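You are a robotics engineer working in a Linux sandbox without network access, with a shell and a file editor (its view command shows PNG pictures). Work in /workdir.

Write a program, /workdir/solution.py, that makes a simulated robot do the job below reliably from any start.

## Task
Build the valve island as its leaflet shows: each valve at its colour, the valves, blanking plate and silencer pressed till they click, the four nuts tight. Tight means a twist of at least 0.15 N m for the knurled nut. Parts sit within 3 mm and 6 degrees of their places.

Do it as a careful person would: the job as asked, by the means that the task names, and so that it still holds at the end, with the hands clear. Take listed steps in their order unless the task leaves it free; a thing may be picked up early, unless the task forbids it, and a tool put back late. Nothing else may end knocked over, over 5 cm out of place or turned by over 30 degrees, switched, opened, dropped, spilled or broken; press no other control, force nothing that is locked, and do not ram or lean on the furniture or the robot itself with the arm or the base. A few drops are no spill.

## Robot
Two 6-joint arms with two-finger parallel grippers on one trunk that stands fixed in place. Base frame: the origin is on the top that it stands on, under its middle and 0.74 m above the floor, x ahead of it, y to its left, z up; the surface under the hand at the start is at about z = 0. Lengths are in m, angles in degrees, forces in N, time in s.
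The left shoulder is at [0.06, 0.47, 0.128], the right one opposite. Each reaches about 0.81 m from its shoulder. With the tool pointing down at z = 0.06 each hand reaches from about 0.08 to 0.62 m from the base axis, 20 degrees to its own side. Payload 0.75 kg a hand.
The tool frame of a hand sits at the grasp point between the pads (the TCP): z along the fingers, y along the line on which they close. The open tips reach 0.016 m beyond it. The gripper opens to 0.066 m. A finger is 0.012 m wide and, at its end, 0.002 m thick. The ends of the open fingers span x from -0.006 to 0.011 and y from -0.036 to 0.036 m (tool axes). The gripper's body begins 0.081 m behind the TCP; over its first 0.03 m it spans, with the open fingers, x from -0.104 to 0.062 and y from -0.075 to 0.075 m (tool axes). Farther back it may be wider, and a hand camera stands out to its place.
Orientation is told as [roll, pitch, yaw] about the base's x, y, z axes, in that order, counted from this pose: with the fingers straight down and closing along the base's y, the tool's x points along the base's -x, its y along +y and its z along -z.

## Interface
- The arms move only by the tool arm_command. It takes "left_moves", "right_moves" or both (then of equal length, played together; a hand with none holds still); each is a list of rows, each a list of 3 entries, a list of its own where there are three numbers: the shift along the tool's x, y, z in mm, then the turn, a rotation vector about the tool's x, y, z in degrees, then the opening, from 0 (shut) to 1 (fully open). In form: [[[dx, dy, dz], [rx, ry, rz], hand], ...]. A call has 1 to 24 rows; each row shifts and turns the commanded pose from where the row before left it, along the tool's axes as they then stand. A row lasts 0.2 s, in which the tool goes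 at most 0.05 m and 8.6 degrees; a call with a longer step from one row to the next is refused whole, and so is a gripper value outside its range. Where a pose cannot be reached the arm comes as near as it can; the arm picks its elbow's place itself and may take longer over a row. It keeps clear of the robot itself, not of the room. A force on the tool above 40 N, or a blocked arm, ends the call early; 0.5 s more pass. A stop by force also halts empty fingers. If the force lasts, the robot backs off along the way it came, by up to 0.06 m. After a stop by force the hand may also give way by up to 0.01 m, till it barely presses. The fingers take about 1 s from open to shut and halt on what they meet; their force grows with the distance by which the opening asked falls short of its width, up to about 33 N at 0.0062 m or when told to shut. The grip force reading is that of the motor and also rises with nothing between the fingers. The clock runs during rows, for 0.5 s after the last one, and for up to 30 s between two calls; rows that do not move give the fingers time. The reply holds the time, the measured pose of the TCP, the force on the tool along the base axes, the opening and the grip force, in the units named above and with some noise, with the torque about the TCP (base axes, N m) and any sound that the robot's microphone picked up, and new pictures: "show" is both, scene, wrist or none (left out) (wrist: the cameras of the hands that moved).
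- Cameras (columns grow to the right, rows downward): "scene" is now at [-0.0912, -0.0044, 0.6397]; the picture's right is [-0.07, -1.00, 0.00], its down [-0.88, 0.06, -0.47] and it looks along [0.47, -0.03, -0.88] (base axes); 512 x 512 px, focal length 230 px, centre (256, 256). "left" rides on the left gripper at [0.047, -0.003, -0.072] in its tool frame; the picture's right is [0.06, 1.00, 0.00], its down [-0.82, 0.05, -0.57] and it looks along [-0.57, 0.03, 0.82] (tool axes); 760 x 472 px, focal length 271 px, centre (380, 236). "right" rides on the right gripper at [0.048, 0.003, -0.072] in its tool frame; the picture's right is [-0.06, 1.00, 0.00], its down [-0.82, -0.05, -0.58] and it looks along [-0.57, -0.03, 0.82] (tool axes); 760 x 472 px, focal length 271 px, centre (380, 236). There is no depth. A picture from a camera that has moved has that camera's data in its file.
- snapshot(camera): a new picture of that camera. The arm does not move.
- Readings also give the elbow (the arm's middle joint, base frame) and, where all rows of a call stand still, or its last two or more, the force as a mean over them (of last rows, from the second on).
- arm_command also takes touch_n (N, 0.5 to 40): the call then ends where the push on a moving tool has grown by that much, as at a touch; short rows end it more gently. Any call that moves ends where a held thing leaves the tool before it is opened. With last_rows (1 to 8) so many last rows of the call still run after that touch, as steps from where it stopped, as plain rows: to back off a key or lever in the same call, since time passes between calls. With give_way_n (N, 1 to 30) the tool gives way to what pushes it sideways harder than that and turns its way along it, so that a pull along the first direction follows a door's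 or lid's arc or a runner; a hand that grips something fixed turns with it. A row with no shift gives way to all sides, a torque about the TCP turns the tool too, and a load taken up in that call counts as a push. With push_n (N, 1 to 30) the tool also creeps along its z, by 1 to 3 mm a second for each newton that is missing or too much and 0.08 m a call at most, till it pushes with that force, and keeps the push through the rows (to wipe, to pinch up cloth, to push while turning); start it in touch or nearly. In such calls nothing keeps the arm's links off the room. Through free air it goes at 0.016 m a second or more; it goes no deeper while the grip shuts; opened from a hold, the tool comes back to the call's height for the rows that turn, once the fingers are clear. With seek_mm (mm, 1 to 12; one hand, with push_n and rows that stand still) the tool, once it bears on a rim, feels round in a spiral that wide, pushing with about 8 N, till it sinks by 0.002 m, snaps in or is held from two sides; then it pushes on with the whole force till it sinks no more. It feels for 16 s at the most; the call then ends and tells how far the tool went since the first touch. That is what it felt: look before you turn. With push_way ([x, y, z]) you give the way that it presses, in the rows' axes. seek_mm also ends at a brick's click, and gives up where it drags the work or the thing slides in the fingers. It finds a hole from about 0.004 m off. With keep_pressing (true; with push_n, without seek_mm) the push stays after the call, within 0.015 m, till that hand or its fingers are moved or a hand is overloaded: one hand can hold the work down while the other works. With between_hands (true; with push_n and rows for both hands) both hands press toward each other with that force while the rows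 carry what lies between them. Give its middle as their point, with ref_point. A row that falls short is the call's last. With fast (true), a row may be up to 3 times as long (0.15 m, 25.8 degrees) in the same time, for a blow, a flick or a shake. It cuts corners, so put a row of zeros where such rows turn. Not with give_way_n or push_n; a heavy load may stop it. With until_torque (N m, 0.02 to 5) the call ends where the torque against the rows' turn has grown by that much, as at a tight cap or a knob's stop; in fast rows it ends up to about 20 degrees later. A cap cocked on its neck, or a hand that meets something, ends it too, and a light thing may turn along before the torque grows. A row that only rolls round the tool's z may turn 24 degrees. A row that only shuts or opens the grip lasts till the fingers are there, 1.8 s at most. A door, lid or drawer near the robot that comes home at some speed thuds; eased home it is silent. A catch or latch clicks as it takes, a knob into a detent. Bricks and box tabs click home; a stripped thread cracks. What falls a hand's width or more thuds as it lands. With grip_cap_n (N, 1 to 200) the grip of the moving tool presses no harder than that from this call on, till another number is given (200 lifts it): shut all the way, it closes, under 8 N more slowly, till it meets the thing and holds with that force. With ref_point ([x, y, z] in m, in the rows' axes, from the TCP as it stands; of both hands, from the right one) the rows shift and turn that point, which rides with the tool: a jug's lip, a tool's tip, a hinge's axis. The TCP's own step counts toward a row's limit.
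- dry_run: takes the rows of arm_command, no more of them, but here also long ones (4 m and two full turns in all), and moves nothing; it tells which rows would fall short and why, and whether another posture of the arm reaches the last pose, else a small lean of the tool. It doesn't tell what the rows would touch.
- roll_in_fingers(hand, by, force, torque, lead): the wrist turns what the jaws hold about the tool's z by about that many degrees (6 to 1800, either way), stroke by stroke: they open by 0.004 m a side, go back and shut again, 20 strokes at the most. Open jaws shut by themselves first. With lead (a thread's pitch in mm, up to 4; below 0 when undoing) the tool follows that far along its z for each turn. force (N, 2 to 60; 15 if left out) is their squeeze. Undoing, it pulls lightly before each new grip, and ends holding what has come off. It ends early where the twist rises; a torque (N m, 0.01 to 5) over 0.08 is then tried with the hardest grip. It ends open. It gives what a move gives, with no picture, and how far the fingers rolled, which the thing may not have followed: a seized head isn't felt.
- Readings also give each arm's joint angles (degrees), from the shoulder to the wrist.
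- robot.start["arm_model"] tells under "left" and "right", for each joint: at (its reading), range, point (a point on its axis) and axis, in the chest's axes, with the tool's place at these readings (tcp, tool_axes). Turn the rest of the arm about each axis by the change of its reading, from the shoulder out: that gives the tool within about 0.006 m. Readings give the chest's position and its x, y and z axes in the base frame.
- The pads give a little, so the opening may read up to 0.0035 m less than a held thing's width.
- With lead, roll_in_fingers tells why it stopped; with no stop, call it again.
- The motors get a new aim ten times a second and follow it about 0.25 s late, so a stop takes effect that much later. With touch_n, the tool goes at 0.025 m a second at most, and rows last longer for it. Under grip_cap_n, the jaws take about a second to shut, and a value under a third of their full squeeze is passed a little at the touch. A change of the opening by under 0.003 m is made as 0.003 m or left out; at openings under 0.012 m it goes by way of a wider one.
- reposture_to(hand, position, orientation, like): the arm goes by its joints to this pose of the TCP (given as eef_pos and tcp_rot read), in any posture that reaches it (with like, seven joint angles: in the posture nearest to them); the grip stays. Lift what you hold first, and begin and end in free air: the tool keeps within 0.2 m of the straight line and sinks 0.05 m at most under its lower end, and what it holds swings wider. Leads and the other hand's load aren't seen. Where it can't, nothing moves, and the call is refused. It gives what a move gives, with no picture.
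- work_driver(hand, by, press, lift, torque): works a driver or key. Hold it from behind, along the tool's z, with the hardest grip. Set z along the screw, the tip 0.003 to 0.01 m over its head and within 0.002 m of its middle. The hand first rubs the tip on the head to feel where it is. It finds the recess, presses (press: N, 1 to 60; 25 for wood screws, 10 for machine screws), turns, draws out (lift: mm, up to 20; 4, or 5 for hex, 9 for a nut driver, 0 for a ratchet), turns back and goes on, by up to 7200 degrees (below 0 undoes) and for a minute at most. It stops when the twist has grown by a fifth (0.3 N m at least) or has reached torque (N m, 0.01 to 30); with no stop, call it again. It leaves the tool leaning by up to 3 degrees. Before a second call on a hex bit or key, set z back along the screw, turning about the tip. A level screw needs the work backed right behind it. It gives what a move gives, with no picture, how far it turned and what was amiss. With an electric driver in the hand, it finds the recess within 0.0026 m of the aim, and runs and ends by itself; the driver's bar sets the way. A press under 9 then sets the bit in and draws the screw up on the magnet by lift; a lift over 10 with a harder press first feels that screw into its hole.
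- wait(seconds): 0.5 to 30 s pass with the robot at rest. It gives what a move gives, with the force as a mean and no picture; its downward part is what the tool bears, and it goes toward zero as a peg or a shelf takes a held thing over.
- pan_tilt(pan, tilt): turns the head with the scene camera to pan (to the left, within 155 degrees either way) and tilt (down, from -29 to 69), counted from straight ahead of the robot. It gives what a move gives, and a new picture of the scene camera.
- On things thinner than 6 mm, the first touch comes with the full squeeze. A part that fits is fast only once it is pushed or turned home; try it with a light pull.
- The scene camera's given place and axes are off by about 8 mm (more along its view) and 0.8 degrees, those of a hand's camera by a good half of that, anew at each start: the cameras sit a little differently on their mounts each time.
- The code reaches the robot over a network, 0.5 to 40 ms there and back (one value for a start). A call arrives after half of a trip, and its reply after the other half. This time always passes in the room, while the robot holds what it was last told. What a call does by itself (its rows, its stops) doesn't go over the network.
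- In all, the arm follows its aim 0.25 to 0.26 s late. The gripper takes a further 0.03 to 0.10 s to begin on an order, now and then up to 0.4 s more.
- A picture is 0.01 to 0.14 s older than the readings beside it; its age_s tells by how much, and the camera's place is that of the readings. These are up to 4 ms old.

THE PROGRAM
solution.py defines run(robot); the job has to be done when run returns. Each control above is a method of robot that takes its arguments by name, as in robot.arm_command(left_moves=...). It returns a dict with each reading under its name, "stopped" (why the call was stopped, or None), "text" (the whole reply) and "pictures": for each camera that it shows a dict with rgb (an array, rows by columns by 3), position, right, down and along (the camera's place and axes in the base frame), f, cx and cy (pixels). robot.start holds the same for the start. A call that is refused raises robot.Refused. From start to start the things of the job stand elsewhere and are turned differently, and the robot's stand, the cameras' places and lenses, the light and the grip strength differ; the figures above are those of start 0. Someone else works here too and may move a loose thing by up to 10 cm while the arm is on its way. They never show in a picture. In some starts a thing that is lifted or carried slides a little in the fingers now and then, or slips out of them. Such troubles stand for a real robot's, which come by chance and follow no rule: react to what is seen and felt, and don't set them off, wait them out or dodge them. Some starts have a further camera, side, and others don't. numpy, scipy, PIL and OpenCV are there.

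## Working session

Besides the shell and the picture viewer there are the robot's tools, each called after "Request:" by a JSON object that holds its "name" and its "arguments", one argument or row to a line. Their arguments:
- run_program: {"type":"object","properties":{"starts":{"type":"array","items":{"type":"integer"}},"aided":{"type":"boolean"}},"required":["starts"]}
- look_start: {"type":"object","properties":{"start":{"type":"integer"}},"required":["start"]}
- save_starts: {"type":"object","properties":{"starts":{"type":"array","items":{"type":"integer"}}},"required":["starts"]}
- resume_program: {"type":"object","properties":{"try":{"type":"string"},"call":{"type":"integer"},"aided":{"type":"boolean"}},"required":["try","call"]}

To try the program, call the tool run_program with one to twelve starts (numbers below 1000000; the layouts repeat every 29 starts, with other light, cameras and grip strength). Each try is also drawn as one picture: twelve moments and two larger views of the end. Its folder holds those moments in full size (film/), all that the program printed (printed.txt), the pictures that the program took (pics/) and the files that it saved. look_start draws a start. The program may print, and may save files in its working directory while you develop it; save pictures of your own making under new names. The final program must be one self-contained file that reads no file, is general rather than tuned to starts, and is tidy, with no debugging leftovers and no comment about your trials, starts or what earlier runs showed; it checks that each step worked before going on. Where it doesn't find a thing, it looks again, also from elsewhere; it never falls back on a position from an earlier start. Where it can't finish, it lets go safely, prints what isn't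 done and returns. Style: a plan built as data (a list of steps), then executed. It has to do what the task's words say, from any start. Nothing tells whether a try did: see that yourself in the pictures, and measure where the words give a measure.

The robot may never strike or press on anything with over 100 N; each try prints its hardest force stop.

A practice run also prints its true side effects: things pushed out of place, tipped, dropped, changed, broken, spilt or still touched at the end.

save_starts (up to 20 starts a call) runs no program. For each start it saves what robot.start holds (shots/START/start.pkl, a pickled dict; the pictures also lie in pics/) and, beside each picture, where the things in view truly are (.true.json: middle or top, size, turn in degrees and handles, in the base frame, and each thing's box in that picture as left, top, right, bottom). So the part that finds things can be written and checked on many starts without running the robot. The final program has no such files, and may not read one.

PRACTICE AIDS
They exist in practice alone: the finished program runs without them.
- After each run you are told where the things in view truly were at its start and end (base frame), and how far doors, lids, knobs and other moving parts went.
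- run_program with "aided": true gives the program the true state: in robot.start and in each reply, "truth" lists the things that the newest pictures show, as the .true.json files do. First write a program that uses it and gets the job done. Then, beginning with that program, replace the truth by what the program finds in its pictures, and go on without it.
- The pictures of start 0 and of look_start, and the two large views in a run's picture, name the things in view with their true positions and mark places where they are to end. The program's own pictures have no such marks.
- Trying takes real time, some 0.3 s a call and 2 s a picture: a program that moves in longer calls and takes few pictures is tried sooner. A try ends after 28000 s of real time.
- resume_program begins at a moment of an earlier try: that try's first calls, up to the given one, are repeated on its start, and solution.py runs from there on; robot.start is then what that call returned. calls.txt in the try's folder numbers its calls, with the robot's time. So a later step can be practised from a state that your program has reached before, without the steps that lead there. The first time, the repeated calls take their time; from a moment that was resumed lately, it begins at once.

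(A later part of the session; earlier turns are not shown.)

```bash
cd /workdir && cat src/a_geometry.py src/b_shapes.py
```

```text
"""Builds the valve island.

Lengths are in mm, forces in N, and poses are 4 x 4 matrices in the base frame. The parts are found by
drawing their shapes and comparing the drawings with the pictures. The manifold doubles as the gauge on
which each arm's joint offsets and camera mount are measured before the work begins.
"""
import functools
import itertools
import math
from collections import namedtuple

import cv2
import numpy as np
from scipy.optimize import least_squares
from scipy.spatial.transform import Rotation

cv2.setNumThreads(1)


# ---------------------------------------------------------------- poses

X, Y, Z = np.eye(3)


def rotation(vector):
    """The matrix of a rotation vector in radians."""
    return cv2.Rodrigues(np.array(vector, float))[0]


def turn(axis, degrees):
    """The pose that turns about an axis through the origin."""
    return pose(axes=rotation(np.asarray(axis) * math.radians(degrees)))


def pose(place=(0, 0, 0), axes=np.eye(3)):
    matrix = np.eye(4)
    matrix[:3, :3], matrix[:3, 3] = axes, place
    return matrix


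def inverse(matrix):
    return pose(-matrix[:3, :3].T @ matrix[:3, 3], matrix[:3, :3].T)


def apply(matrix, points):
    return np.asarray(points) @ matrix[:3, :3].T + matrix[:3, 3]


def as_pose(six):
    """The pose of a shift and a rotation vector."""
    return pose(six[:3], rotation(six[3:]))


def as_six(matrix):
    return np.r_[matrix[:3, 3], Rotation.from_matrix(matrix[:3, :3]).as_rotvec()]


def norm(vectors):
    return np.linalg.norm(vectors, axis=-1)


def unit(vectors):
    return vectors / (norm(vectors)[..., None] + 1e-12)


def angle(a, b):
    """The angle between two directions, in degrees."""
    return math.degrees(math.acos(np.clip(unit(a) @ unit(b), -1, 1)))


def heading(direction):
    return math.degrees(math.atan2(direction[1], direction[0]))


# ---------------------------------------------------------------- the arms' kinematics

SHOULDER = {"left": np.array([60, 470, 128.0]), "right": np.array([60, -470, 128.0])}
JOINT_SIGNS = {"left": np.array([-1, 1, 1, -1, 1, -1]), "right": np.ones(6)}
UPPER_ARM, FOREARM, HAND = np.array([59.55, 0, 300]), 300.0, 200.0
TOOL_ON_FLANGE = np.array([[0, 0, 1.0], [0, 1, 0], [-1, 0, 0]])
FINGERS_DOWN = np.diag([-1.0, 1, -1])
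JOINT_LIMITS = np.radians([[-165, -95, 22, -150, 12, -170], [165, 67, 170, 150, 123, 170]])


def chain(shoulder, joints):
    """The tool's pose, and a point on each joint's axis and the axis itself."""
    waist = rotation(Z * joints[0])
    upper = waist @ rotation(Y * joints[1])
    fore = upper @ rotation(Y * (joints[2] - math.pi / 2))
    rolled = fore @ rotation(X * joints[3])
    hand = rolled @ rotation(Y * joints[4])
    elbow = shoulder + upper @ UPPER_ARM
    wrist = elbow + fore[:, 0] * FOREARM
    tool = pose(wrist + hand[:, 0] * HAND, hand @ rotation(X * joints[5]) @ TOOL_ON_FLANGE)
    points = np.array([shoulder, shoulder, elbow, wrist, wrist, wrist])
    return tool, points, np.array([Z, waist[:, 1], waist[:, 1], fore[:, 0], rolled[:, 1], hand[:, 0]])


def forward(shoulder, joints):
    return chain(shoulder, joints)[0]


def backward(shoulder, tools):
    """The joint angles, elbow up, for one pose of the tool or an array of them; nan beyond the reach."""
    wrist = tools[..., :3, 3] - HAND * tools[..., :3, 2] - shoulder
    upper, span = norm(UPPER_ARM), norm(wrist)
    span = np.where((span > 20) & (span < upper + FOREARM), span, np.nan)
    crook = math.atan2(UPPER_ARM[0], UPPER_ARM[2])
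    waist = np.arctan2(wrist[..., 1], wrist[..., 0])
    lift = (np.arctan2(norm(wrist[..., :2]), wrist[..., 2]) - crook
            - np.arccos((upper ** 2 + span ** 2 - FOREARM ** 2) / (2 * upper * span)))
    elbow = math.pi + crook - np.arccos((upper ** 2 + FOREARM ** 2 - span ** 2) / (2 * upper * FOREARM))
    pitch = lift + elbow - math.pi / 2
    ahead = np.stack([np.cos(waist) * np.cos(pitch), np.sin(waist) * np.cos(pitch), -np.sin(pitch)], -1)
    left = np.stack([-np.sin(waist), np.cos(waist), 0 * waist], -1)
    m = np.stack([ahead, left, np.cross(ahead, left)], -2) @ tools[..., :3, :3] @ TOOL_ON_FLANGE.T
    return np.stack([waist, lift, elbow, np.arctan2(m[..., 1, 0], -m[..., 2, 0]),
                     np.arccos(np.clip(m[..., 0, 0], -1, 1)), np.arctan2(m[..., 0, 1], m[..., 0, 2])], -1)


def slack(joints):
    """How far the joint that is nearest to its limit is from it, in degrees; below zero where it can't be."""
    room = np.minimum(joints - JOINT_LIMITS[0], JOINT_LIMITS[1] - joints).min(-1)
    return np.degrees(np.nan_to_num(room, nan=-1))


# ---------------------------------------------------------------- the shapes of the things

# A paint is the colour of a face that looks up and that of an upright one, which mirrors the mat.
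MAT = np.array([70, 112, 90], np.float32)
PAINT = {
    "black": ((42, 40, 42), (20, 27, 24)), "hole": ((10, 12, 10), (10, 12, 10)),
    "silver": ((165, 165, 165), (70, 88, 78)), "steel": ((175, 175, 172), (140, 145, 140)),
    "grey": ((130, 130, 132), (85, 95, 90)), "collar": ((85, 85, 87), (55, 62, 58)),
    "white": ((215, 212, 200), (150, 160, 145)), "brass": ((200, 155, 55), (100, 90, 25)),
    "orange": ((235, 110, 55), (170, 85, 40)), "red": ((210, 45, 38), (135, 35, 28)),
    "green": ((45, 150, 62), (22, 100, 35)), "yellow": ((235, 180, 45), (160, 130, 25)),
    "blue": ((35, 105, 210), (18, 72, 135)),
}
# Eight corners, the four lower ones first; a radius makes it an upright rod; exact: its edges are fitted.
Solid = namedtuple("Solid", "corners radius paint exact")
FACES = np.array([(0, 1, 2, 3), (4, 5, 6, 7), (0, 1, 5, 4), (1, 2, 6, 5), (2, 3, 7, 6), (3, 0, 4, 7)])
EDGES = [(4, 5), (5, 6), (6, 7), (7, 4), (0, 1), (1, 2), (2, 3), (3, 0), (0, 4), (1, 5), (2, 6), (3, 7)]


def prism(outline, z, paint, exact=True, radius=0):
    return Solid(np.array([(x, y, level) for level in z for x, y in outline], float), radius, paint, exact)


def box(x, y, z, paint, exact=True, radius=0):
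    return prism([(x[0], y[0]), (x[1], y[0]), (x[1], y[1]), (x[0], y[1])], z, paint, exact, radius)


def rod(x, y, radius, z, paint, exact=True):
    return box((x - radius, x + radius), (y - radius, y + radius), z, paint, exact, radius)


def decal(level):
    """The heights of a print on a face."""
    return level, level + 0.05


def hull(solid):
    """Sixteen points that span the solid."""
    if not solid.radius:
        return np.vstack([solid.corners] * 2)
    x, y, _ = solid.corners.mean(0)
    return np.array([(x + solid.radius * math.cos(a), y + solid.radius * math.sin(a), z)
                     for z in solid.corners[[0, 4], 2] for a in np.arange(8) * math.pi / 4])


class Shape:
    """Convex solids in a thing's own frame: they can be drawn, and give points along their edges."""

    def __init__(self, solids, spacing=2.0):
        self.solids, self.spacing = solids, spacing
        corners = np.array([s.corners for s in solids])
        self.low, self.high = corners.min(1), corners.max(1)
        self.centres = corners.mean(1)
        self.middle = (self.low.min(0) + self.high.max(0)) / 2
        self.size = self.high.max(0) - self.low.min(0)
        faces = corners[:, FACES]
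        normals = unit(np.cross(faces[:, :, 2] - faces[:, :, 0], faces[:, :, 3] - faces[:, :, 1]))
        self.normals = normals * np.sign((normals * (faces.mean(2) - self.centres[:, None])).sum(2))[..., None]
        self.levels = (self.normals * faces.mean(2)).sum(2)
        self.radii = np.array([s.radius for s in solids], float)
        self.paints = np.array([PAINT[s.paint] for s in solids], np.float32)
        self.bulky = self.high[:, 2] - self.low[:, 2] > 0.5
        self.hulls = np.array([hull(s) for s, bulky in zip(solids, self.bulky) if bulky])
        self.corners = self.hulls.reshape(-1, 3)
        rows = [row for index, s in enumerate(solids) if s.exact for row in self._edges_of(index, s)]
        self.edges = np.array(rows).reshape(-1, 7)

    def _edges_of(self, index, solid):
        if solid.radius:
            count = max(8, round(2 * math.pi * solid.radius / self.spacing))
            for z in (self.high[index, 2], self.low[index, 2])[:1 + int(self.bulky[index])]:
                for a in np.arange(count) * 2 * math.pi / count:
                    out = np.array([math.cos(a), math.sin(a), 0])
                    yield (*(np.r_[self.centres[index, :2], z] + solid.radius * out), -out[1], out[0], 0, index)
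            return
        for i, j in EDGES[:12 if self.bulky[index] else 4]:
            a, b = solid.corners[[i, j]]
            count = int(norm(b - a) / self.spacing)
            for share in np.linspace(0, 1, count + 1)[1:-1]:
                yield (*(a + (b - a) * share), *unit(b - a), index)

    def outline(self, eye):
        """Rows of point, tangent and solid along all edges, with the rods' outlines as seen from the eye."""
        rows = [self.edges]
        for index in np.flatnonzero((self.radii > 0) & self.bulky):
            toward, radius = (eye - self.centres[index])[:2], self.radii[index]
            if self.solids[index].exact and norm(toward) > 1.5 * radius:
                for sign in (-1, 1):
                    a = math.atan2(toward[1], toward[0]) + sign * math.acos(radius / norm(toward))
                    x, y = self.centres[index, :2] + radius * np.array([math.cos(a), math.sin(a)])
                    heights = np.arange(self.low[index, 2] + 1, self.high[index, 2] - 0.9, self.spacing)
                    rows += [[(x, y, z, 0, 0, 1, index)] for z in heights]
        return np.vstack(rows)

    def hit(self, eye, rays):
        """For each ray: how far along it the shape begins (inf if nowhere), the solid there and its normal."""
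        toward = (rays @ self.normals.reshape(-1, 3).T).reshape(len(rays), -1, 6).astype(np.float32)
        toward[np.abs(toward) < 1e-9] = 1e-9
        reach = (self.levels - self.normals @ eye).astype(np.float32) / toward
        entries = np.where(toward < 0, reach, -np.inf)
        face = entries.argmax(2)
        enter, leave = entries.max(2), np.where(toward > 0, reach, np.inf).min(2)
        round_ = np.flatnonzero(self.radii)
        if len(round_):
            offset = eye[:2] - self.centres[round_, :2]
            a, b = (rays[:, :2] ** 2).sum(1)[:, None] + 1e-12, rays[:, :2] @ offset.T
            root = b * b - a * ((offset ** 2).sum(1) - self.radii[round_] ** 2)
            half = np.sqrt(np.maximum(root, 0))
            near = np.where(root > 0, (-b - half) / a, np.inf)
            face[:, round_] = np.where(near > enter[:, round_], 6, face[:, round_])
            enter[:, round_] = np.maximum(enter[:, round_], near)
            leave[:, round_] = np.minimum(leave[:, round_], (-b + half) / a)
        enter[(enter >= leave) | (enter <= 0)] = np.inf
        solid = enter.argmin(1)
        every = np.arange(len(rays))
        depth, face = enter[every, solid], face[every, solid]
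        normal = self.normals[solid, face % 6]
        wall = (face == 6) & np.isfinite(depth)
        normal[wall] = unit((eye + rays[wall] * depth[wall, None] - self.centres[solid[wall]]) * [1, 1, 0])
        return depth, solid, normal

    def clearance(self, points):
        """How far each point is from the boxes round the solids."""
        gaps = np.maximum(self.low[self.bulky] - points[:, None], points[:, None] - self.high[self.bulky])
        return (norm(np.maximum(gaps, 0)) + np.minimum(gaps.max(2), 0)).min(1)


TOP = 34.0  # the manifold's top above the table
STATIONS = {"red": -110, "green": -62, "yellow": -14, "blue": 34, "black": 82}
PORT = np.array([132, 8, 49.5])
PIN_HEIGHT, STEM_Y, BODY_TOP, STEM_TOP, COIL_HEIGHT = 8.0, 14.0, 32.0, 72.0, 28.0
VALVES = [f"{paint} valve" for paint in ("red", "green", "yellow", "blue")]


def manifold_shape():
    solids = [box((-154.2, 154.2), (-41.5, 41.5), (0, TOP), "silver"),
              box((-165, -154), (-8, 8), (9, 25), "brass", False),
              rod(*PORT[:2], 9.4, (TOP, PORT[2]), "brass"), rod(*PORT[:2], 4.5, decal(PORT[2]), "hole", False)]
    for paint, x in STATIONS.items():
        solids += [box((x - 14, x + 14), (-41.5, -32.8), decal(TOP), paint),
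                   box((x - 16, x + 16), (-49, -41.5), (11, 23), "collar", False)]
        solids += [rod(x - 4, y, 3, decal(TOP), "hole") for y in (-9, 0, 9)]
        solids += [rod(x + dx, y, 3, (TOP, TOP + PIN_HEIGHT), "steel", False) for dx, y in ((0, -20), (7, 20))]
    return Shape(solids, 4.0)


def valve_shape(paint):
    return Shape([box((-15, 15), (-30, 30), (0, 11.6), "black"), box((-15, 15), (-30, 30), (11.6, 31.6), "silver"),
                  box((-15.1, 15.1), (-30.1, -19.5), (13, 30.5), paint, False),
                  box((-14.7, 14.7), (-29.6, -1.3), (31.6, 39.7), paint), rod(0, -16, 3.3, decal(40.3), "brass"),
                  rod(0, STEM_Y, 4.3, (31.6, 60), "steel"), rod(0, STEM_Y, 3.6, (60, STEM_TOP - 0.5), "steel")], 1.5)


def leaflet_shape(length):
    """The leaning sheet, as strips so that the boxes round them follow it."""
    strips = [box((-210, 210), (0, 2), (low, min(low + 35, length)), "white") for low in range(0, length, 35)]
    return Shape([strip._replace(corners=apply(turn(X, -27), strip.corners)) for strip in strips], 8.0)


SHAPES = {
    "manifold": manifold_shape(),
    **{kind: valve_shape(kind.split()[0]) for kind in VALVES},
    "blanking plate": Shape([box((-14.8, 14.8), (-29.9, 29.9), (0, 19.3), "black"),
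                             prism([(-8.5, -12), (8.5, -12), (0.05, -25.5), (-0.05, -25.5)], decal(20), "white")], 1.5),
    "silencer": Shape([rod(0, 0, 4.5, (0, 15), "collar"), rod(0, 0, 9, (15, 22), "collar"),
                       rod(0, 0, 9, (22, 54), "white")], 1.5),
    "coil": Shape([box((-13.9, 13.9), (-13.9, 13.9), (0, COIL_HEIGHT), "black"),
                   rod(0, 0, 4.9, decal(COIL_HEIGHT), "hole"), rod(0, 0, 4.9, decal(-0.05), "hole"),
                   box((-8.5, 8.5), (13.9, 25.8), (5, 24.3), "grey"), rod(0, 19.6, 2.5, decal(24.5), "orange")], 1.5),
    "nut": Shape([rod(0, 0, 11.4, (3, 14), "brass"), rod(0, 0, 8, (0, 3), "brass", False),
                  rod(0, 0, 3.9, decal(14), "hole"), rod(0, 0, 3.9, decal(-0.05), "hole")], 1.0),
    "holder": Shape([box((-25, 25), (-22.4, 22.4), (0, 18), "black"), rod(0, 0, 4.6, decal(18), "hole")]),
    "leaflet": leaflet_shape(297), "leaflet's foot": leaflet_shape(70),
}
FEET = [((-15, 0), 75), ((60, 470), 130), ((60, -470), 130)]  # where the robot stands on the mat
ROUND = ("nut", "silencer")
# For each kind of loose thing, the directions in its own frame that may point up: the usual ones, the others.
UPS = {
    **{kind: ([Z, X, -X], [Y, -Y, np.array([0, 35, -40])]) for kind in VALVES},
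    "blanking plate": ([Z], [-Z, X, -X, Y, -Y]), "coil": ([Z], [-Z, X, -X, Y]),
    "silencer": ([Y], [-Z]), "nut": ([Z], [-Z, Y]), "holder": ([Z], []),
}


def resting(kind, up):
    """The pose in which the thing lies on the table with that side up and its middle over the origin."""
    shape, axis = SHAPES[kind], np.cross(up, Z)
    turned = turn(unit(axis) if norm(axis) > 1e-6 else X, angle(up, Z))
    middle = apply(turned, shape.middle)
    return pose([-middle[0], -middle[1], -apply(turned, shape.corners)[:, 2].min()]) @ turned


def fingers_shape(gap):
    """The two fingers in the tool's frame: a wedge each, and its bulky root."""
    solids = []
    for s in (-1, 1):
        y = s * gap / 2
        wedge = [(18.8, y + s * 3.8, -39.4), (-20.5, y + s * 3.5, -39.4), (-20.5, y + s * 20.5, -39.4),
                 (18.8, y + s * 20.8, -39.4), (7.3, y - s * 0.6, 15.5), (-2.8, y - s * 0.6, 15.9),
                 (-2.8, y + s * 0.4, 15.9), (7.3, y + s * 0.4, 15.5)]
        solids += [Solid(np.array(wedge), 0, "black", True),
                   box((-30, 29), sorted((y + s * 2.5, y + s * 25)), (-70, -38), "black", False)]
    return Shape(solids, 1.5)
```

```bash
cd /workdir && cat src/c_vision.py
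```

```text
# ---------------------------------------------------------------- seeing

Body = namedtuple("Body", "shape pose")
Fit = namedtuple("Fit", "pose quality count sharpness")


class View:
    """A picture with its camera's pose. The fingers, if they show, hide what lies behind them."""

    def __init__(self, picture, camera, fingers=None):
        self.rgb, self.f = picture["rgb"], picture["f"]
        self.centre = np.array([picture["cx"], picture["cy"]]) - 0.5
        self.camera, self.hiding = camera, [fingers] if fingers else []

    @property
    def eye(self):
        return self.camera[:3, 3]

    def pixels(self, points):
        local = apply(inverse(self.camera), points)
        return local[..., :2] / np.maximum(local[..., 2:], 1) * self.f + self.centre

    def rays(self, pixels):
        flat = (np.asarray(pixels, float) - self.centre) / self.f
        return np.concatenate([flat, np.ones_like(flat[..., :1])], -1) @ self.camera[:3, :3].T

    def at_height(self, pixels, z):
        rays = self.rays(pixels)
        return self.eye + rays * ((z - self.eye[2]) / np.minimum(rays[..., 2:], -1e-3))

    def shows(self, pixels, margin=2):
        return ((pixels > margin) & (pixels < np.array(self.rgb.shape[1::-1]) - 1 - margin)).all(-1)

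    def cover(self, bodies, margin=0):
        """The part of the picture that the bodies take up, with a margin in pixels."""
        mask = np.zeros(self.rgb.shape[:2], np.uint8)
        for shape, where in bodies:
            for corners in apply(where, shape.hulls):
                ahead = (corners - self.eye) @ self.camera[:3, 2] > 5
                if ahead.sum() > 2:
                    outline = np.clip(self.pixels(corners[ahead]), -5000, 5000).round().astype(np.int32)
                    cv2.fillConvexPoly(mask, cv2.convexHull(outline), 1)
        return cv2.dilate(mask, np.ones((2 * margin + 1, 2 * margin + 1)))

    def covers(self, bodies, pixels, margin=0):
        return cv2.remap(self.cover(bodies, margin), pixels.astype(np.float32), None, cv2.INTER_NEAREST) > 0

    def colours(self, pixels, blur=0.0):
        image = self.rgb.astype(np.float32)
        if blur > 0.4:
            image = cv2.GaussianBlur(image, (0, 0), blur)
        return cv2.remap(image, pixels.astype(np.float32), None, cv2.INTER_CUBIC, borderMode=cv2.BORDER_REPLICATE)


def told_camera(picture):
    axes = Rotation.from_matrix(np.array([picture["right"], picture["down"], picture["along"]]).T).as_matrix()
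    return pose(np.array(picture["position"]) * 1000, axes)


def draw(bodies, eye, rays):
    """For each ray: the body that it meets first (-1 for the mat), the solid in it, and the colour there."""
    nearest = np.full(len(rays), np.inf)
    body, solid, colour = np.full(len(rays), -1), np.zeros(len(rays), int), np.tile(MAT, (len(rays), 1))
    for index, (shape, where) in enumerate(bodies):
        origin, local = apply(inverse(where), eye), rays @ where[:3, :3]
        near = np.flatnonzero(norm(np.cross(shape.middle - origin, unit(local))) < norm(shape.size) / 2)
        if len(near):
            depth, solids, normals = shape.hit(origin, local[near])
            first = depth < nearest[near]
            near, solids = near[first], solids[first]
            up = np.clip(normals[first] @ where[2, :3], 0, 1)[:, None]
            nearest[near], body[near], solid[near] = depth[first], index, solids
            colour[near] = shape.paints[solids, 0] * up + shape.paints[solids, 1] * (1 - up)
    return body, solid, colour


def contrast(rgb):
    """Brightness and two hues, each counted from the mat's."""
    def measures(colour):
        total = colour.sum(-1) + 30
        return np.stack([np.log(total), 2.5 * (colour[..., 0] - colour[..., 1]) / total,
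                         2.5 * (colour[..., 2] - colour[..., 1]) / total], -1)
    return np.clip(measures(np.maximum(rgb, 0)) - measures(MAT), -1.2, 1.2).astype(np.float32)


def mat_colour(colours):
    """The mat's colour among these: the commonest of the greenish ones."""
    share = colours[:, 1] / (colours[:, [0, 2]].mean(1) + 5)
    greenish = colours[(share > 1.08) & (share < 2.2) & (colours[:, 1] > 30)]
    return np.maximum(np.median(greenish if len(greenish) > 20 else colours, 0), 5)


def search(view, shape, poses, radius, others=(), cells=36, rim=3):
    """Slides a drawing of the shape in each pose over the table; gives (likeness, pose), the best first."""
    middle = np.mean([apply(p, shape.middle) for p in poses], 0)
    distance = norm(middle - view.eye)
    step = max(norm(shape.size) / cells, 0.7 * distance / view.f)
    corners = np.vstack([apply(p, shape.corners) for p in poses]) - view.eye
    cast = view.eye + corners * (middle[2] - view.eye[2]) / np.minimum(corners[:, 2:], -1)
    inner, slide = min(math.ceil(np.abs(cast - middle).max() / step) + rim, 2 * cells), math.ceil(radius / step)
    ticks = np.arange(-inner - slide, inner + slide + 1) * step
    grid = middle + ticks[None, :, None] * X + ticks[:, None, None] * Y
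    pixels, rays = view.pixels(grid), grid - view.eye
    zoom = step * view.f / distance
    colours = view.colours(pixels, 0.4 * zoom)
    clear = view.shows(pixels) & ~view.covers(view.hiding, pixels, 4)
    if clear.sum() < 100:
        return [(0.0, poses[0])]
    seen = contrast(colours * MAT / mat_colour(colours[clear]))
    clear &= ~view.covers(others, pixels, 1)
    seen *= clear[..., None]
    energy, results = (seen ** 2).sum(2), []
    patch = rays[slide:-slide, slide:-slide]
    for where in poses:
        body, _, colour = draw([Body(shape, where)], view.eye, patch.reshape(-1, 3))
        drawn = contrast(cv2.GaussianBlur(colour.reshape(patch.shape), (0, 0), max(0.6, 0.7 / zoom)))
        mask = cv2.dilate((body == 0).reshape(patch.shape[:2]).astype(np.float32), np.ones((2 * rim + 1,) * 2))
        own = (drawn ** 2).sum(2)
        shown = cv2.matchTemplate(clear.astype(np.float32), own, cv2.TM_CCORR)
        around = cv2.matchTemplate(energy, mask, cv2.TM_CCORR)
        spread = np.maximum(around, 0.2 * own.sum()) * (0.7 * np.maximum(shown, 0) + 0.3 * own.sum())
        likeness = cv2.matchTemplate(seen, drawn, cv2.TM_CCORR) / np.sqrt(spread + 1e-6)
        _, best, _, (column, row) = cv2.minMaxLoc(likeness)
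        results.append((best, pose([(column - slide) * step, (row - slide) * step, 0]) @ where))
    return sorted(results, key=lambda result: -result[0])


def visible_edges(view, bodies, fitted):
    """Points and tangents on the edges of the first few bodies that show, and the change of colour across them."""
    points, tangents, owners = [], [], []
    for index, (shape, where) in enumerate(bodies[:fitted]):
        rows = shape.outline(apply(inverse(where), view.eye))
        points.append(apply(where, rows[:, :3]))
        tangents.append(rows[:, 3:6] @ where[:3, :3].T)
        owners.append(np.c_[np.full(len(rows), index), rows[:, 6]])
    points, tangents, owners = np.vstack(points), np.vstack(tangents), np.vstack(owners)
    pixels = view.pixels(points)
    lengthwise = view.pixels(points + 0.1 * tangents) - pixels
    keep = view.shows(pixels, 6) & (norm(lengthwise) > 0.003 * view.f * 10 / norm(points - view.eye))
    points, tangents, owners, pixels = points[keep], tangents[keep], owners[keep], pixels[keep]
    across = unit(lengthwise[keep]) @ np.array([[0, 1], [-1, 0]])
    rays = view.rays(np.vstack([pixels + offset * across for offset in (-1.2, 1.2, -3.5, 3.5)]))
    body, solid, colour = (a.reshape(4, len(pixels), *a.shape[1:]) for a in draw(bodies, view.eye, rays))
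    own = ((body[:2] == owners[:, 0]) & (solid[:2] == owners[:, 1])).any(0)
    change = colour[1] - colour[0]
    level = (colour[0] + colour[1]).mean(1) / 2 + 25
    lone = (norm(colour[2] - colour[0]) + norm(colour[3] - colour[1])) < 0.8 * norm(change)
    keep = own & lone & (body < fitted).all(0) & (norm(change) > 0.3 * level)
    return points[keep], tangents[keep], change[keep]


def fit(view, bodies, looseness, others=(), axes=np.eye(3), ranges=(8, 5, 3, 2)):
    """Moves the bodies as one till their edges lie on the picture's.

    looseness: how far they may be off along and about the axes, in mm and degrees.
    The result holds the first body's pose, the share of edge points that were found, their number, and
    the matrix that weighs an error of that pose in its own frame.
    """
    frame = pose(apply(bodies[0].pose, bodies[0].shape.middle), axes)
    prior = np.diag(1 / np.r_[looseness[:3], np.radians(looseness[3:])] ** 2)
    six, motion = np.zeros(6), np.eye(4)
    for reach in ranges:
        moved = [Body(shape, motion @ where) for shape, where in bodies]
        points, tangents, change = visible_edges(view, moved + list(others) + view.hiding, len(bodies))
        if len(points) < 12:
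            return Fit(bodies[0].pose, 0.0, 0, np.zeros((6, 6)))
        pixels = view.pixels(points)
        across = unit(view.pixels(points + 0.1 * tangents) - pixels) @ np.array([[0, 1], [-1, 0]])
        offsets, strength = nearest_edges(view, pixels, across, change, reach)
        targets, points = pixels + offsets[:, None] * across, apply(inverse(motion), points)

        def misses(values):
            now = apply(frame @ as_pose(values) @ inverse(frame), points)
            return ((view.pixels(now) - targets) * across).sum(1)

        for width in np.array([1.0, 0.5, 0.25, 0.2]) * reach:
            miss = misses(six)
            slopes = np.array([(misses(six + nudge) - miss) * 1e4 for nudge in np.eye(6) * 1e-4]).T
            weights = strength / (1 + (miss / width) ** 2) ** 2
            normal = slopes.T @ (slopes * weights[:, None])
            six = six - np.linalg.solve(normal + prior, slopes.T @ (weights * miss) + prior @ six)
        motion = frame @ as_pose(six) @ inverse(frame)
    found = (np.abs(misses(six)) < 1.0) & (strength > 0.25)
    result = motion @ bodies[0].pose
    carry = np.array([as_six(inverse(frame) @ result @ as_pose(nudge) @ inverse(result) @ frame) * 1e4
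                      for nudge in np.eye(6) * 1e-4]).T
    return Fit(result, found.mean(), int(found.sum()), carry.T @ normal @ carry)


def nearest_edges(view, pixels, across, change, reach):
    """How far across from each pixel the picture changes colour in the way expected, and how clearly."""
    steps = np.arange(-reach - 1.5, reach + 1.6, 0.5)
    colours = view.colours(pixels[:, None] + steps[None, :, None] * across[:, None], 0.7 if reach < 6 else 1.0)
    rise = colours[:, 4:] - colours[:, :-4]
    level = (colours[:, 4:] + colours[:, :-4]).mean(2) / 2 + 25
    size = norm(rise) * ((rise * unit(change)[:, None]).sum(2) > 0)
    offsets = steps[3:-3]
    peak = (size[:, 1:-1] >= size[:, :-2]) & (size[:, 1:-1] > size[:, 2:])
    clarity = np.minimum(size / level, 0.5)[:, 1:-1] * 2 * peak
    best = (clarity * np.exp(-0.5 * (offsets / (0.7 * reach)) ** 2)).argmax(1)
    every = np.arange(len(pixels))
    before, top, after = size[every, best], size[every, best + 1], size[every, best + 2]
    fine = np.clip(0.25 * (after - before) / np.maximum(2 * top - before - after, 1e-3), -0.25, 0.25)
    return offsets[best] + fine, clarity[every, best]


def patches(view, known, reach):
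    """Places on the mat, within reach of the camera, where it shows something other than the known bodies."""
    grid = np.stack([*np.meshgrid(np.arange(-40, 640, 2.0), np.arange(-660, 660, 2.0)), np.full((660, 340), 10.0)], -1)
    pixels = view.pixels(grid)
    usable = (view.shows(pixels) & (norm(grid - view.eye) < reach) & ((grid - view.eye) @ view.camera[:3, 2] > 10)
              & ~view.covers(list(known) + view.hiding, pixels, round(8 * view.f / view.eye[2])))
    for foot, radius in FEET:
        usable &= norm(grid[..., :2] - foot) > radius
    if usable.sum() < 500:
        return []
    colours = np.clip(view.colours(pixels, 0.7), 0, 255)
    mat = mat_colour(colours[usable])
    green = opened(usable & (norm(contrast(colours * MAT / mat)[..., 1:]) < 0.17), 9)
    if not green.any():
        return []
    usable &= cv2.fillConvexPoly(np.zeros_like(green), cv2.convexHull(cv2.findNonZero(green)), 1) > 0
    filled = np.where(usable[..., None], colours, mat)
    around = cv2.medianBlur(filled.astype(np.uint8), 75) + np.float32(1)
    odd = usable & (norm(contrast(filled * MAT / around) * [0.45, 1, 1]) > 0.24)
    odd = opened(cv2.morphologyEx(odd.astype(np.uint8), cv2.MORPH_CLOSE, np.ones((5, 5))), 5)
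    count, labels, stats, _ = cv2.connectedComponentsWithStats(odd)
    depth = cv2.distanceTransform(odd, cv2.DIST_L2, 3)
    return [grid.reshape(-1, 3)[(depth * (labels == label)).argmax()] * [1, 1, 0]
            for label in sorted(range(1, count), key=lambda label: -stats[label, 4]) if stats[label, 4] > 50]


def opened(mask, width):
    """The mask without what is narrower than that."""
    return cv2.morphologyEx(mask.astype(np.uint8), cv2.MORPH_OPEN, np.ones((width, width)))


def visibility(view, body, others):
    """The share of the body that the picture shows."""
    corners = body.shape.corners
    points = apply(body.pose, corners + 0.1 * (np.repeat(body.shape.hulls.mean(1), 16, 0) - corners))
    first = draw([body, *others, *view.hiding], view.eye, points - view.eye)[0]
    return np.mean(view.shows(view.pixels(points)) & ((points - view.eye) @ view.camera[:3, 2] > 10) & (first == 0))


Match = namedtuple("Match", "likeness kind pose")


def recognise(view, place, kinds, others, unusual=False, radius=32):
    """The kind and the resting pose that are most like what the picture shows near the place."""
    rough = []
    for kind in kinds:
        for up in UPS[kind][0] + UPS[kind][1] * unusual:
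            yaws = [0] if kind in ROUND and abs(up[2]) == 1 else range(0, 360, 30)
            poses = [pose(place) @ turn(Z, yaw) @ resting(kind, up) for yaw in yaws]
            rough += [Match(likeness, kind, where)
                      for likeness, where in search(view, SHAPES[kind], poses, radius, others, cells=22)[:2]]
    fine = []
    for _, kind, where in sorted(rough, key=lambda match: -match.likeness)[:5]:
        about = pose(apply(where, SHAPES[kind].middle))
        poses = [about @ turn(Z, yaw) @ inverse(about) @ where for yaw in range(-15, 16, 5)]
        likeness, where = search(view, SHAPES[kind], poses, 8, others, cells=44, rim=5)[0]
        fine.append(Match(likeness, kind, where))
    return max(fine, key=lambda match: match.likeness)
```

```bash
cd /workdir && cat src/d_arm.py src/e_room.py
```

```text
# ---------------------------------------------------------------- one arm

FULL_GAP = 66.0
PLAY = np.radians([0.1, 0.55, 0.27, 0.08, 0.13, 0.08])  # how far a joint's aim leads it before it follows
NEAR_ENOUGH = np.radians([0.04, 0.1, 0.07, 0.1, 0.1, 0.2])
SOFTNESS = np.radians([0.3, 0.3, 0.3, 0.65, 0.65, 0.65]) / 1000  # how far a joint yields to a N mm


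class Arm:
    """Speaks in true poses: the readings are corrected by the joints' offsets and the camera's true mount."""

    def __init__(self, robot, side):
        self.robot, self.side = robot, side
        self.shoulder, self.offsets, self.opening = SHOULDER[side], np.zeros(6), FULL_GAP
        self.note(robot.start)
        self.aim = self.read.copy()
        self.told_mount = inverse(self.tool) @ told_camera(robot.start["pictures"][side])
        self.mount = self.told_mount

    def note(self, reply):
        def reading(name):
            return np.array(reply[f"{self.side}_{name}"], float)

        axes = Rotation.from_euler("xyz", reading("tcp_rot"), degrees=True).as_matrix() @ FINGERS_DOWN
        coarse = np.radians(np.delete(reading("joint angles"), 2)) * JOINT_SIGNS[self.side]
        self.read = self.refined(coarse, pose(reading("eef_pos") * 1000, axes))
        self.gap, self.force = float(reading("finger_gap")) * 1000, reading("ft_force")

    def refined(self, coarse, tool):
        """The joint readings with the finer digits that the reading of the tool's pose has."""
        fine = backward(SHOULDER[self.side], tool)
        return fine if np.abs(fine - coarse).max() < 0.1 else coarse

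    @property
    def joints(self):
        return self.read + self.offsets

    @property
    def tool(self):
        return forward(self.shoulder, self.joints)

    def reach(self, tool):
        """The true joint angles for a pose of the tool, or None if the arm can't take it."""
        joints = backward(self.shoulder, tool)
        return joints if slack(joints) > 0 else None

    def raised(self, joints, height):
        """These joint angles with the tool higher: straight up if it can be, else by the shoulder alone."""
        tool = forward(self.shoulder, joints)
        lifted = self.reach(pose(Z * height) @ tool)
        tipped = joints - np.eye(6)[1] * height / max(norm(tool[:3, 3] - self.shoulder), 250)
        return tipped if lifted is None or np.abs(lifted - joints).max() > 1 else lifted

    def send(self, rows, **options):
        reply = self.robot.arm_command(**{f"{self.side}_moves": rows}, **options)
        self.note(reply)
        return reply

    def row(self, aim):
        """The row that takes the commanded pose on to these joint readings."""
        step = as_six(inverse(forward(self.shoulder, self.aim)) @ forward(self.shoulder, aim))
        self.aim = aim
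        return [step[:3].tolist(), np.degrees(step[3:]).tolist(), self.opening / FULL_GAP]

    def follow(self, path, stride=30.0, rest=0, **options):
        """Goes through true joint angles, taking up each joint's play; gives the last reply."""
        lead, last = np.clip(self.aim - self.read, -PLAY, PLAY), self.joints
        self.aim, rows = self.read + lead, []
        for joints in path:
            way = np.sign(joints - last) * (np.abs(joints - last) > NEAR_ENOUGH)
            lead, joints = np.where(way != 0, way * PLAY, lead), np.where(way != 0, joints, last)
            rows += [self.row(between - self.offsets + lead) for between in steps(last, joints, stride)]
            last = joints
        rows += [self.row(self.aim)] * rest
        for first in range(0, len(rows), 24):
            reply = self.send(rows[first:first + 24], **options)
            if reply["stopped"]:
                self.aim = self.read.copy()
                break
        return reply

    def line(self, goal, spacing=15.0):
        """Joint angles along the straight way to a pose of the tool, as far as the arm can take them."""
        start = self.tool
        six = as_six(inverse(start) @ goal)
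        count = max(1, math.ceil(norm(six[:3]) / spacing))
        path = [self.reach(start @ as_pose(six * (index + 1) / count)) for index in range(count)]
        return [joints for joints in path if joints is not None]

    def settle(self, goal, within=0.5, tries=5):
        """Corrects the tool's pose till it is that near the goal."""
        joints = backward(self.shoulder, goal)
        for _ in range(tries):
            miss = as_six(inverse(goal) @ self.tool)
            if norm(miss[:2]) < within and abs(miss[2]) < 2 * within and norm(miss[3:]) < 0.02 * within:
                return True
            if np.isnan(joints).any() or self.follow([joints], rest=1)["stopped"]:
                break
        return False

    def grip(self, opening, **options):
        self.opening = min(opening, FULL_GAP)
        return self.send([self.row(self.aim)] * 3, **options)

    def photograph(self):
        """A picture of the hand's camera, and the joint readings that go with it."""
        picture = self.robot.snapshot(camera=self.side)["pictures"][self.side]
        return picture, self.refined(self.read, told_camera(picture) @ inverse(self.told_mount))

    def view(self, shot=None):
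        picture, read = shot or self.photograph()
        tool = forward(self.shoulder, read + self.offsets)
        return View(picture, tool @ self.mount, Body(fingers_shape(self.gap), tool))


def steps(start, end, stride):
    """Joint angles from after the start to the end, at most a stride and 6 degrees of the tool apart."""
    tools = [forward(0 * Z, start + (end - start) * share) for share in np.linspace(0, 1, 9)]
    moves = np.array([as_six(inverse(a) @ b) for a, b in zip(tools, tools[1:])])
    count = max(1, math.ceil(8 * max(norm(moves[:, :3]).max() / stride, norm(moves[:, 3:]).max() / math.radians(6))))
    return [start + (end - start) * (index + 1) / count for index in range(count)]


Sighting = namedtuple("Sighting", "arm read seen sharpness")


def calibrate(arms, sightings, manifold):
    """Sets the arms' offsets and mounts so that all sightings of the manifold agree on where it stands.

    Gives that pose, and how badly each sighting misses it, in units of its own uncertainty.
    """
    top = pose(Z * TOP)
    carry = np.eye(6)
    carry[:3, 3:] = TOP * np.cross(Z, np.eye(3))
    floor = np.diag(np.r_[0.2, 0.2, 0.3, np.radians([1.0, 0.25, 0.1])] ** 2)
    scatters = [carry @ np.linalg.inv(s.sharpness + 1e-4 * np.eye(6)) @ carry.T + floor for s in sightings]
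    weights = [np.linalg.cholesky(np.linalg.inv(scatter)).T for scatter in scatters]
    spread = np.r_[np.radians([1.5, 0.6, 0.6, 3, 1.5, 0.8]), 3, 3, 4, np.radians([0.5] * 3), 5, 5]

    def adopt(values):
        for arm, own in zip(arms, values[3:].reshape(-1, len(spread)) * spread):
            arm.offsets, arm.mount = own[:6], arm.told_mount @ as_pose(own[6:12])
            arm.shoulder = SHOULDER[arm.side] + [own[12], own[13], 0]
        return manifold @ as_pose([values[0], values[1], 0, 0, 0, values[2] / 100])

    def misses(values):
        where = adopt(values) @ top
        cameras = [forward(s.arm.shoulder, s.read + s.arm.offsets) @ s.arm.mount for s in sightings]
        return np.concatenate([w @ as_six(inverse(camera @ s.seen @ top) @ where)
                               for w, camera, s in zip(weights, cameras, sightings)] + [values[3:], values[:3] / 50])

    result = least_squares(misses, np.zeros(3 + len(spread) * len(arms)), loss="soft_l1", f_scale=2, max_nfev=30)
    return adopt(result.x), norm(result.fun[:6 * len(sightings)].reshape(-1, 6))


# ---------------------------------------------------------------- keeping clear of things

FIXTURES = Shape([box((-125, 10), (-28, 28), (0, 700), "black"), rod(-20, 0, 50, (0, 25), "grey"),
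                  *(box((-150, 160), (y - 100, y + 100), (0, 60), "black") for y in (-470, 470)),
                  *(rod(60, y, 75, (0, 170), "black") for y in (-470, 470)),
                  box((630, 800), (-800, 800), (0, 90), "grey"), box((730, 800), (-800, 800), (0, 800), "white")])


@functools.cache
def hand_balls(gap):
    """Rows of x, y, z and radius in the tool's frame that cover the hand."""
    rows = [(x, y, -100, 22) for x in (-15, 15) for y in (-56, -28, 0, 28, 56)]
    rows += [(47, 0, -80, 18), (-80, 0, -108, 30), (-50, 0, -110, 20)]
    rows += [(0, 0, z, 48) for z in (-145, -180, -215)]
    for s in (-1, 1):
        rows += [(x, s * (gap / 2 + 14), z, 16) for x in (-15, 15) for z in (-50, -70)]
        for z in (15.5, 9, 1, -8, -18, -28, -38):
            up = (15.7 - z) / 55
            rows += [(x, s * (gap / 2 + y), z, 0) for x in np.linspace(-3 - 17.5 * up, 7.5 + 11.5 * up, 3)
                     for y in (4 * up, 2 + 19 * up)]
    return np.array(rows)


def arm_balls(arm, joints, gap, held=None):
    """The same in the base frame, with the forearm and with a body that rides in the tool's frame."""
    tool, points, _ = chain(arm.shoulder, joints)
    own = hand_balls(round(gap))
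    if held:
        own = np.vstack([own, np.c_[apply(held.pose, held.shape.corners), np.zeros(len(held.shape.corners))]])
    forearm = np.c_[np.linspace(points[2], points[3], 6), np.full(6, 42)]
    return np.vstack([np.c_[apply(tool, own[:, :3]), own[:, 3]], forearm])


def clearance(balls, bodies, table=0.0):
    """The least distance from the balls to the bodies and to the table, which counts as that much lower."""
    centres, radii = balls[:, :3], balls[:, 3]
    least = (centres[:, 2] - radii).min() + table
    for shape, where in bodies:
        local = (centres - where[:3, 3]) @ where[:3, :3]
        near = norm(np.maximum(np.abs(local - shape.middle) - shape.size / 2, 0)) - radii < least
        if near.any():
            least = min(least, (shape.clearance(local[near]) - radii[near]).min())
    return least


def route(arm, goal, bodies, held=None, margin=20.0):
    """Joint angles to pass through on the way to the goal, the way as low and short as is clear; else None."""
    def room(path):
        return clearance(np.vstack([arm_balls(arm, joints, arm.opening, held) for joints in path]), bodies)

    def leg_is_clear(a, b):
        path = steps(a, b, 12.0)
        ends = min(room([a]), room([b]))
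        return room(path) >= min(margin, 0.8 * ends, ends - 1)

    def drawn_in(joints, height):
        out = rotation(Z * joints[0])
        inner = backward(arm.shoulder, pose(arm.shoulder + out @ [280, 0, height - 128], out @ FINGERS_DOWN))
        return np.r_[inner[:5], joints[5]]

    start = arm.joints
    ways = [[]] + [[arm.raised(start, height), arm.raised(goal, height)] for height in (40, 80, 130)]
    ways += [[arm.raised(start, height), drawn_in(start, level), drawn_in(goal, level), arm.raised(goal, height)]
             for level in (200, 290) for height in (50, 0, 110)]
    for way in ways:
        path = [start, *way, goal]
        if all(room([joints]) >= min(margin, room([start]), room([goal])) for joints in way) \
                and all(leg_is_clear(a, b) for a, b in zip(path, path[1:])):
            return path[1:]
    return None


def tool_axes(yaw, lean=0.0, toward=0.0):
    """Fingers down and turned by yaw, then leant so that they point toward that heading."""
    return (turn(Z, toward) @ turn(Y, -lean) @ turn(Z, yaw - toward))[:3, :3] @ FINGERS_DOWN


def viewing(point, axes, distance):
    """The pose of the tool whose camera sees the point from that far, ahead of the fingers."""
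    return pose(point - axes @ (np.array([47, 0, -72]) + distance * unit(np.array([-0.2, 0, 1]))), axes)
```

```bash
cd /workdir && cat src/f_cell.py
```

```text
# ---------------------------------------------------------------- the cell: what is where

class Trouble(Exception):
    """A step went otherwise than meant; it is looked at again and repeated."""


class Thing:
    def __init__(self, kind, where, likeness=1.0, seen_close=False):
        self.kind, self.pose, self.likeness, self.seen_close = kind, where, likeness, seen_close

    @property
    def middle(self):
        return apply(self.pose, SHAPES[self.kind].middle)

    @property
    def body(self):
        return Body(SHAPES[self.kind], self.pose)


def level(where):
    """The pose flat on the table that is nearest to this one."""
    return pose(where[:3, 3] * [1, 1, 0]) @ turn(Z, heading(where[:3, 0]))


class Cell:
    """The two arms, and what is known of the things on the table."""

    def __init__(self, robot):
        self.robot = robot
        self.arms = [Arm(robot, side) for side in SHOULDER]
        self.manifold = None
        self.leaflet = pose([400, -50, 0]) @ turn(Z, -90)
        self.mounted, self.loose = [], []
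        self.held, self.mishaps = None, 0
        self.head_error = np.eye(4)

    def island(self, where=None):
        """The manifold and the parts on it."""
        where = self.manifold if where is None else where
        if where is None:
            return []
        return [Body(SHAPES["manifold"], where)] + [Body(SHAPES[t.kind], where @ t.pose) for t in self.mounted]

    def surroundings(self):
        return [Body(FIXTURES, np.eye(4)), Body(SHAPES["leaflet"], self.leaflet)]

    def bodies(self, but=None):
        return self.surroundings() + self.island() + [t.body for t in self.loose if t is not but]

    def go(self, arm, joints, margin=20.0):
        """Moves through free air, with the other arm parked."""
        for other in self.arms:
            if other is not arm:
                self.park(other)
        self.travel(arm, joints, margin)

    def travel(self, arm, joints, margin=20.0):
        path = route(arm, joints, self.bodies(), self.held and self.held.body, margin)
        if path is None:
            raise Trouble("no clear way")
        stopped = arm.follow(path, rest=1)["stopped"]
        if stopped:
            raise Trouble(f"the {arm.side} arm was stopped: {stopped}")

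    def park(self, arm):
        home = arm.reach(pose(SHOULDER[arm.side] + [230, 0, 140], FINGERS_DOWN))
        if np.abs(arm.joints - home).max() > 0.15:
            self.travel(arm, home)

    def overview(self):
        """A picture of the head's camera with both arms out of the way."""
        for arm in self.arms:
            self.park(arm)
        picture = self.robot.snapshot(camera="scene")["pictures"]["scene"]
        return View(picture, self.head_error @ told_camera(picture))

    def find_manifold(self, view):
        shape = SHAPES["manifold"]
        poses = [pose([270, -40, 0]) @ turn(Z, yaw) for yaw in range(0, 360, 10)]
        rough = search(view, shape, poses, 280, self.surroundings()[:1], cells=40)[0][1]
        poses = [rough @ turn(Z, yaw + flip) for yaw in (-5, 0, 5) for flip in (0, 180)]
        likeness, where = search(view, shape, poses, 25, cells=100)[0]
        if likeness < 0.6:
            raise Trouble("the manifold is not in sight")
        self.manifold = level(fit(view, [Body(shape, where)], [8, 8, 0.1, 0.1, 0.1, 3], ranges=(3, 2, 2)).pose)

    def find_leaflet(self, view):
        poses = [pose([430, -60, 0]) @ turn(Z, yaw) for yaw in range(-120, -59, 3)]
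        self.leaflet = search(view, SHAPES["leaflet's foot"], poses, 190, self.island(), cells=70, rim=6)[0][1]

    def sight_manifold(self, view, yaws, radius):
        """The manifold as it seems to stand in a picture whose camera's pose is only roughly known."""
        shape = SHAPES["manifold"]
        fits = []
        for _, where in search(view, shape, [self.manifold @ turn(Z, yaw) for yaw in yaws], radius, cells=80)[:3]:
            fits.append(fit(view, [Body(shape, where)], [15, 15, 15, 5, 5, 5], ranges=(14, 10, 7, 5, 3, 2)))
            if fits[-1].quality > 0.8:
                break
        return max(fits, key=lambda result: result.quality)

    def gauge_postures(self, arm, count):
        """Postures as unlike each other as can be, from which the arm's camera sees the manifold."""
        random, bodies, postures = np.random.default_rng(1), self.bodies(), []
        for _ in range(1500):
            point = apply(self.manifold, [random.uniform(-110, 110), 0, TOP])
            axes = tool_axes(random.uniform(0, 360), random.uniform(0, 35), random.uniform(0, 360))
            tool = viewing(point, axes, random.uniform(205, 260))
            joints = arm.reach(tool)
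            if joints is not None and tool[2, 3] > 140 and clearance(arm_balls(arm, joints, FULL_GAP), bodies) > 55:
                postures.append(joints)
            if len(postures) == 120:
                break
        chosen = sorted(postures, key=lambda joints: norm(joints - arm.joints))[:1]
        while postures and len(chosen) < count:
            chosen.append(max(postures, key=lambda q: norm((q - np.array(chosen)) * [1, 1, 1, 1.5, 1.5, 0.5]).min()))
        return chosen[:1] + sorted(chosen[1:], key=lambda joints: joints[5])

    def measure_arms(self):
        """Finds each arm's joint offsets and camera mount from pictures of the manifold."""
        sightings = []
        for arm in self.arms:
            own = []
            for joints in self.gauge_postures(arm, 10):
                try:
                    self.go(arm, joints, 45)
                except Trouble:
                    continue
                shot = arm.photograph()
                view = arm.view(shot)
                yaws = [yaw + flip for yaw in range(-12, 13, 4) for flip in (0, 180)[:1 if own or sightings else 2]]
                seen = self.sight_manifold(view, yaws if len(own) < 2 else (-3, 0, 3), 55)
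                log("gauge", arm.side, np.degrees(joints).round(), round(seen.quality, 2), seen.count)
                if seen.quality > 0.75 and seen.count > 100:
                    if angle(seen.pose[:3, 0], self.manifold[:3, 0]) > 90:
                        self.manifold = self.manifold @ turn(Z, 180)
                    own.append(Sighting(arm, shot[1], inverse(view.camera) @ seen.pose, seen.sharpness))
                    self.manifold, _ = calibrate(self.arms, sightings + own, self.manifold)
            if len(own) < 6:
                raise Trouble(f"the {arm.side} camera saw too little of the manifold")
            sightings += own
        self.manifold, misses = calibrate(self.arms, sightings, self.manifold)
        log("misses", misses.round(1), [(np.degrees(a.offsets).round(2), a.mount[:3, 3].round(1)) for a in self.arms])
        if np.percentile(misses, 80) > 6:
            raise Trouble("the pictures of the manifold don't agree")

    def correct_head(self, view):
        """Corrects the pose of the head's camera by the manifold, whose place the arms have measured."""
        shape = SHAPES["manifold"]
        rough = search(view, shape, [self.manifold @ turn(Z, yaw) for yaw in (-2, 0, 2)], 40, cells=100)[0][1]
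        seen = fit(view, [Body(shape, rough)], [8, 8, 8, 0.1, 0.1, 3], ranges=(3, 2, 2))
        if seen.quality > 0.6:
            shift = self.manifold @ inverse(seen.pose)
            self.head_error, view.camera = shift @ self.head_error, shift @ view.camera

    def survey(self, view):
        """Takes stock of the loose things anew from a picture of the head's camera."""
        self.loose = []
        self.discover(view, 1100, close=False)

    def discover(self, view, reach, close):
        """Adds the things that the picture shows and that aren't known yet."""
        tried = []
        for _ in range(3):
            places = [p for p in patches(view, self.bodies(), reach) if all(norm(p - t) > 15 for t in tried)]
            for place in places:
                tried.append(place)
                if clearance(np.array([[*place[:2], 10, 0]]), [t.body for t in self.loose]) > 2:
                    self.identify(view, place, close)
            if not places:
                break

    def identify(self, view, place, close):
        others = self.bodies()
        match = recognise(view, place, UPS, others)
        if match.likeness < 0.75 and self.mishaps:
            match = recognise(view, place, UPS, others, unusual=True)
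        thing = Thing(match.kind, match.pose, match.likeness)
        seen = visibility(view, thing.body, others)
        quality = self.sharpen(view, thing) if close and seen > 0.75 else 0
        log("   identify", place.round(), match.kind, round(match.likeness, 2), round(seen, 2), round(quality, 2))
        if match.likeness > 0.6 and seen > 0.6:
            self.loose.append(thing)

    def sharpen(self, view, thing):
        """Fits a loose thing's edges to a picture from close by; gives the share of them that fit."""
        seen = fit(view, [thing.body], [3, 3, 0.7, 0.7, 0.7, 6], self.bodies(but=thing), ranges=(8, 6, 4, 3, 2))
        if seen.quality > 0.45:
            thing.pose, thing.seen_close = seen.pose, True
        return seen.quality

    def still_there(self, view, thing):
        about = pose(thing.middle)
        poses = [about @ turn(Z, yaw) @ inverse(about) @ thing.pose for yaw in (0, -7, 7)]
        likeness, where = search(view, thing.body.shape, poses, 14, self.bodies(but=thing), cells=44, rim=5)[0]
        if likeness < max(0.6, thing.likeness - 0.15):
            return False
        thing.pose = where
        return self.sharpen(view, thing) > 0.45

    def notice(self, view, point, radius=110):
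        """Brings up to date what is known of the loose things round a point, from a hand's picture."""
        for thing in sorted(self.loose, key=lambda t: norm(t.middle - point)):
            if norm(thing.middle - point) < radius and visibility(view, thing.body, self.bodies(but=thing)) > 0.85:
                if not (thing.seen_close and self.still_there(view, thing)):
                    self.loose.remove(thing)
        self.discover(view, norm(point - view.eye) + radius, close=True)
```

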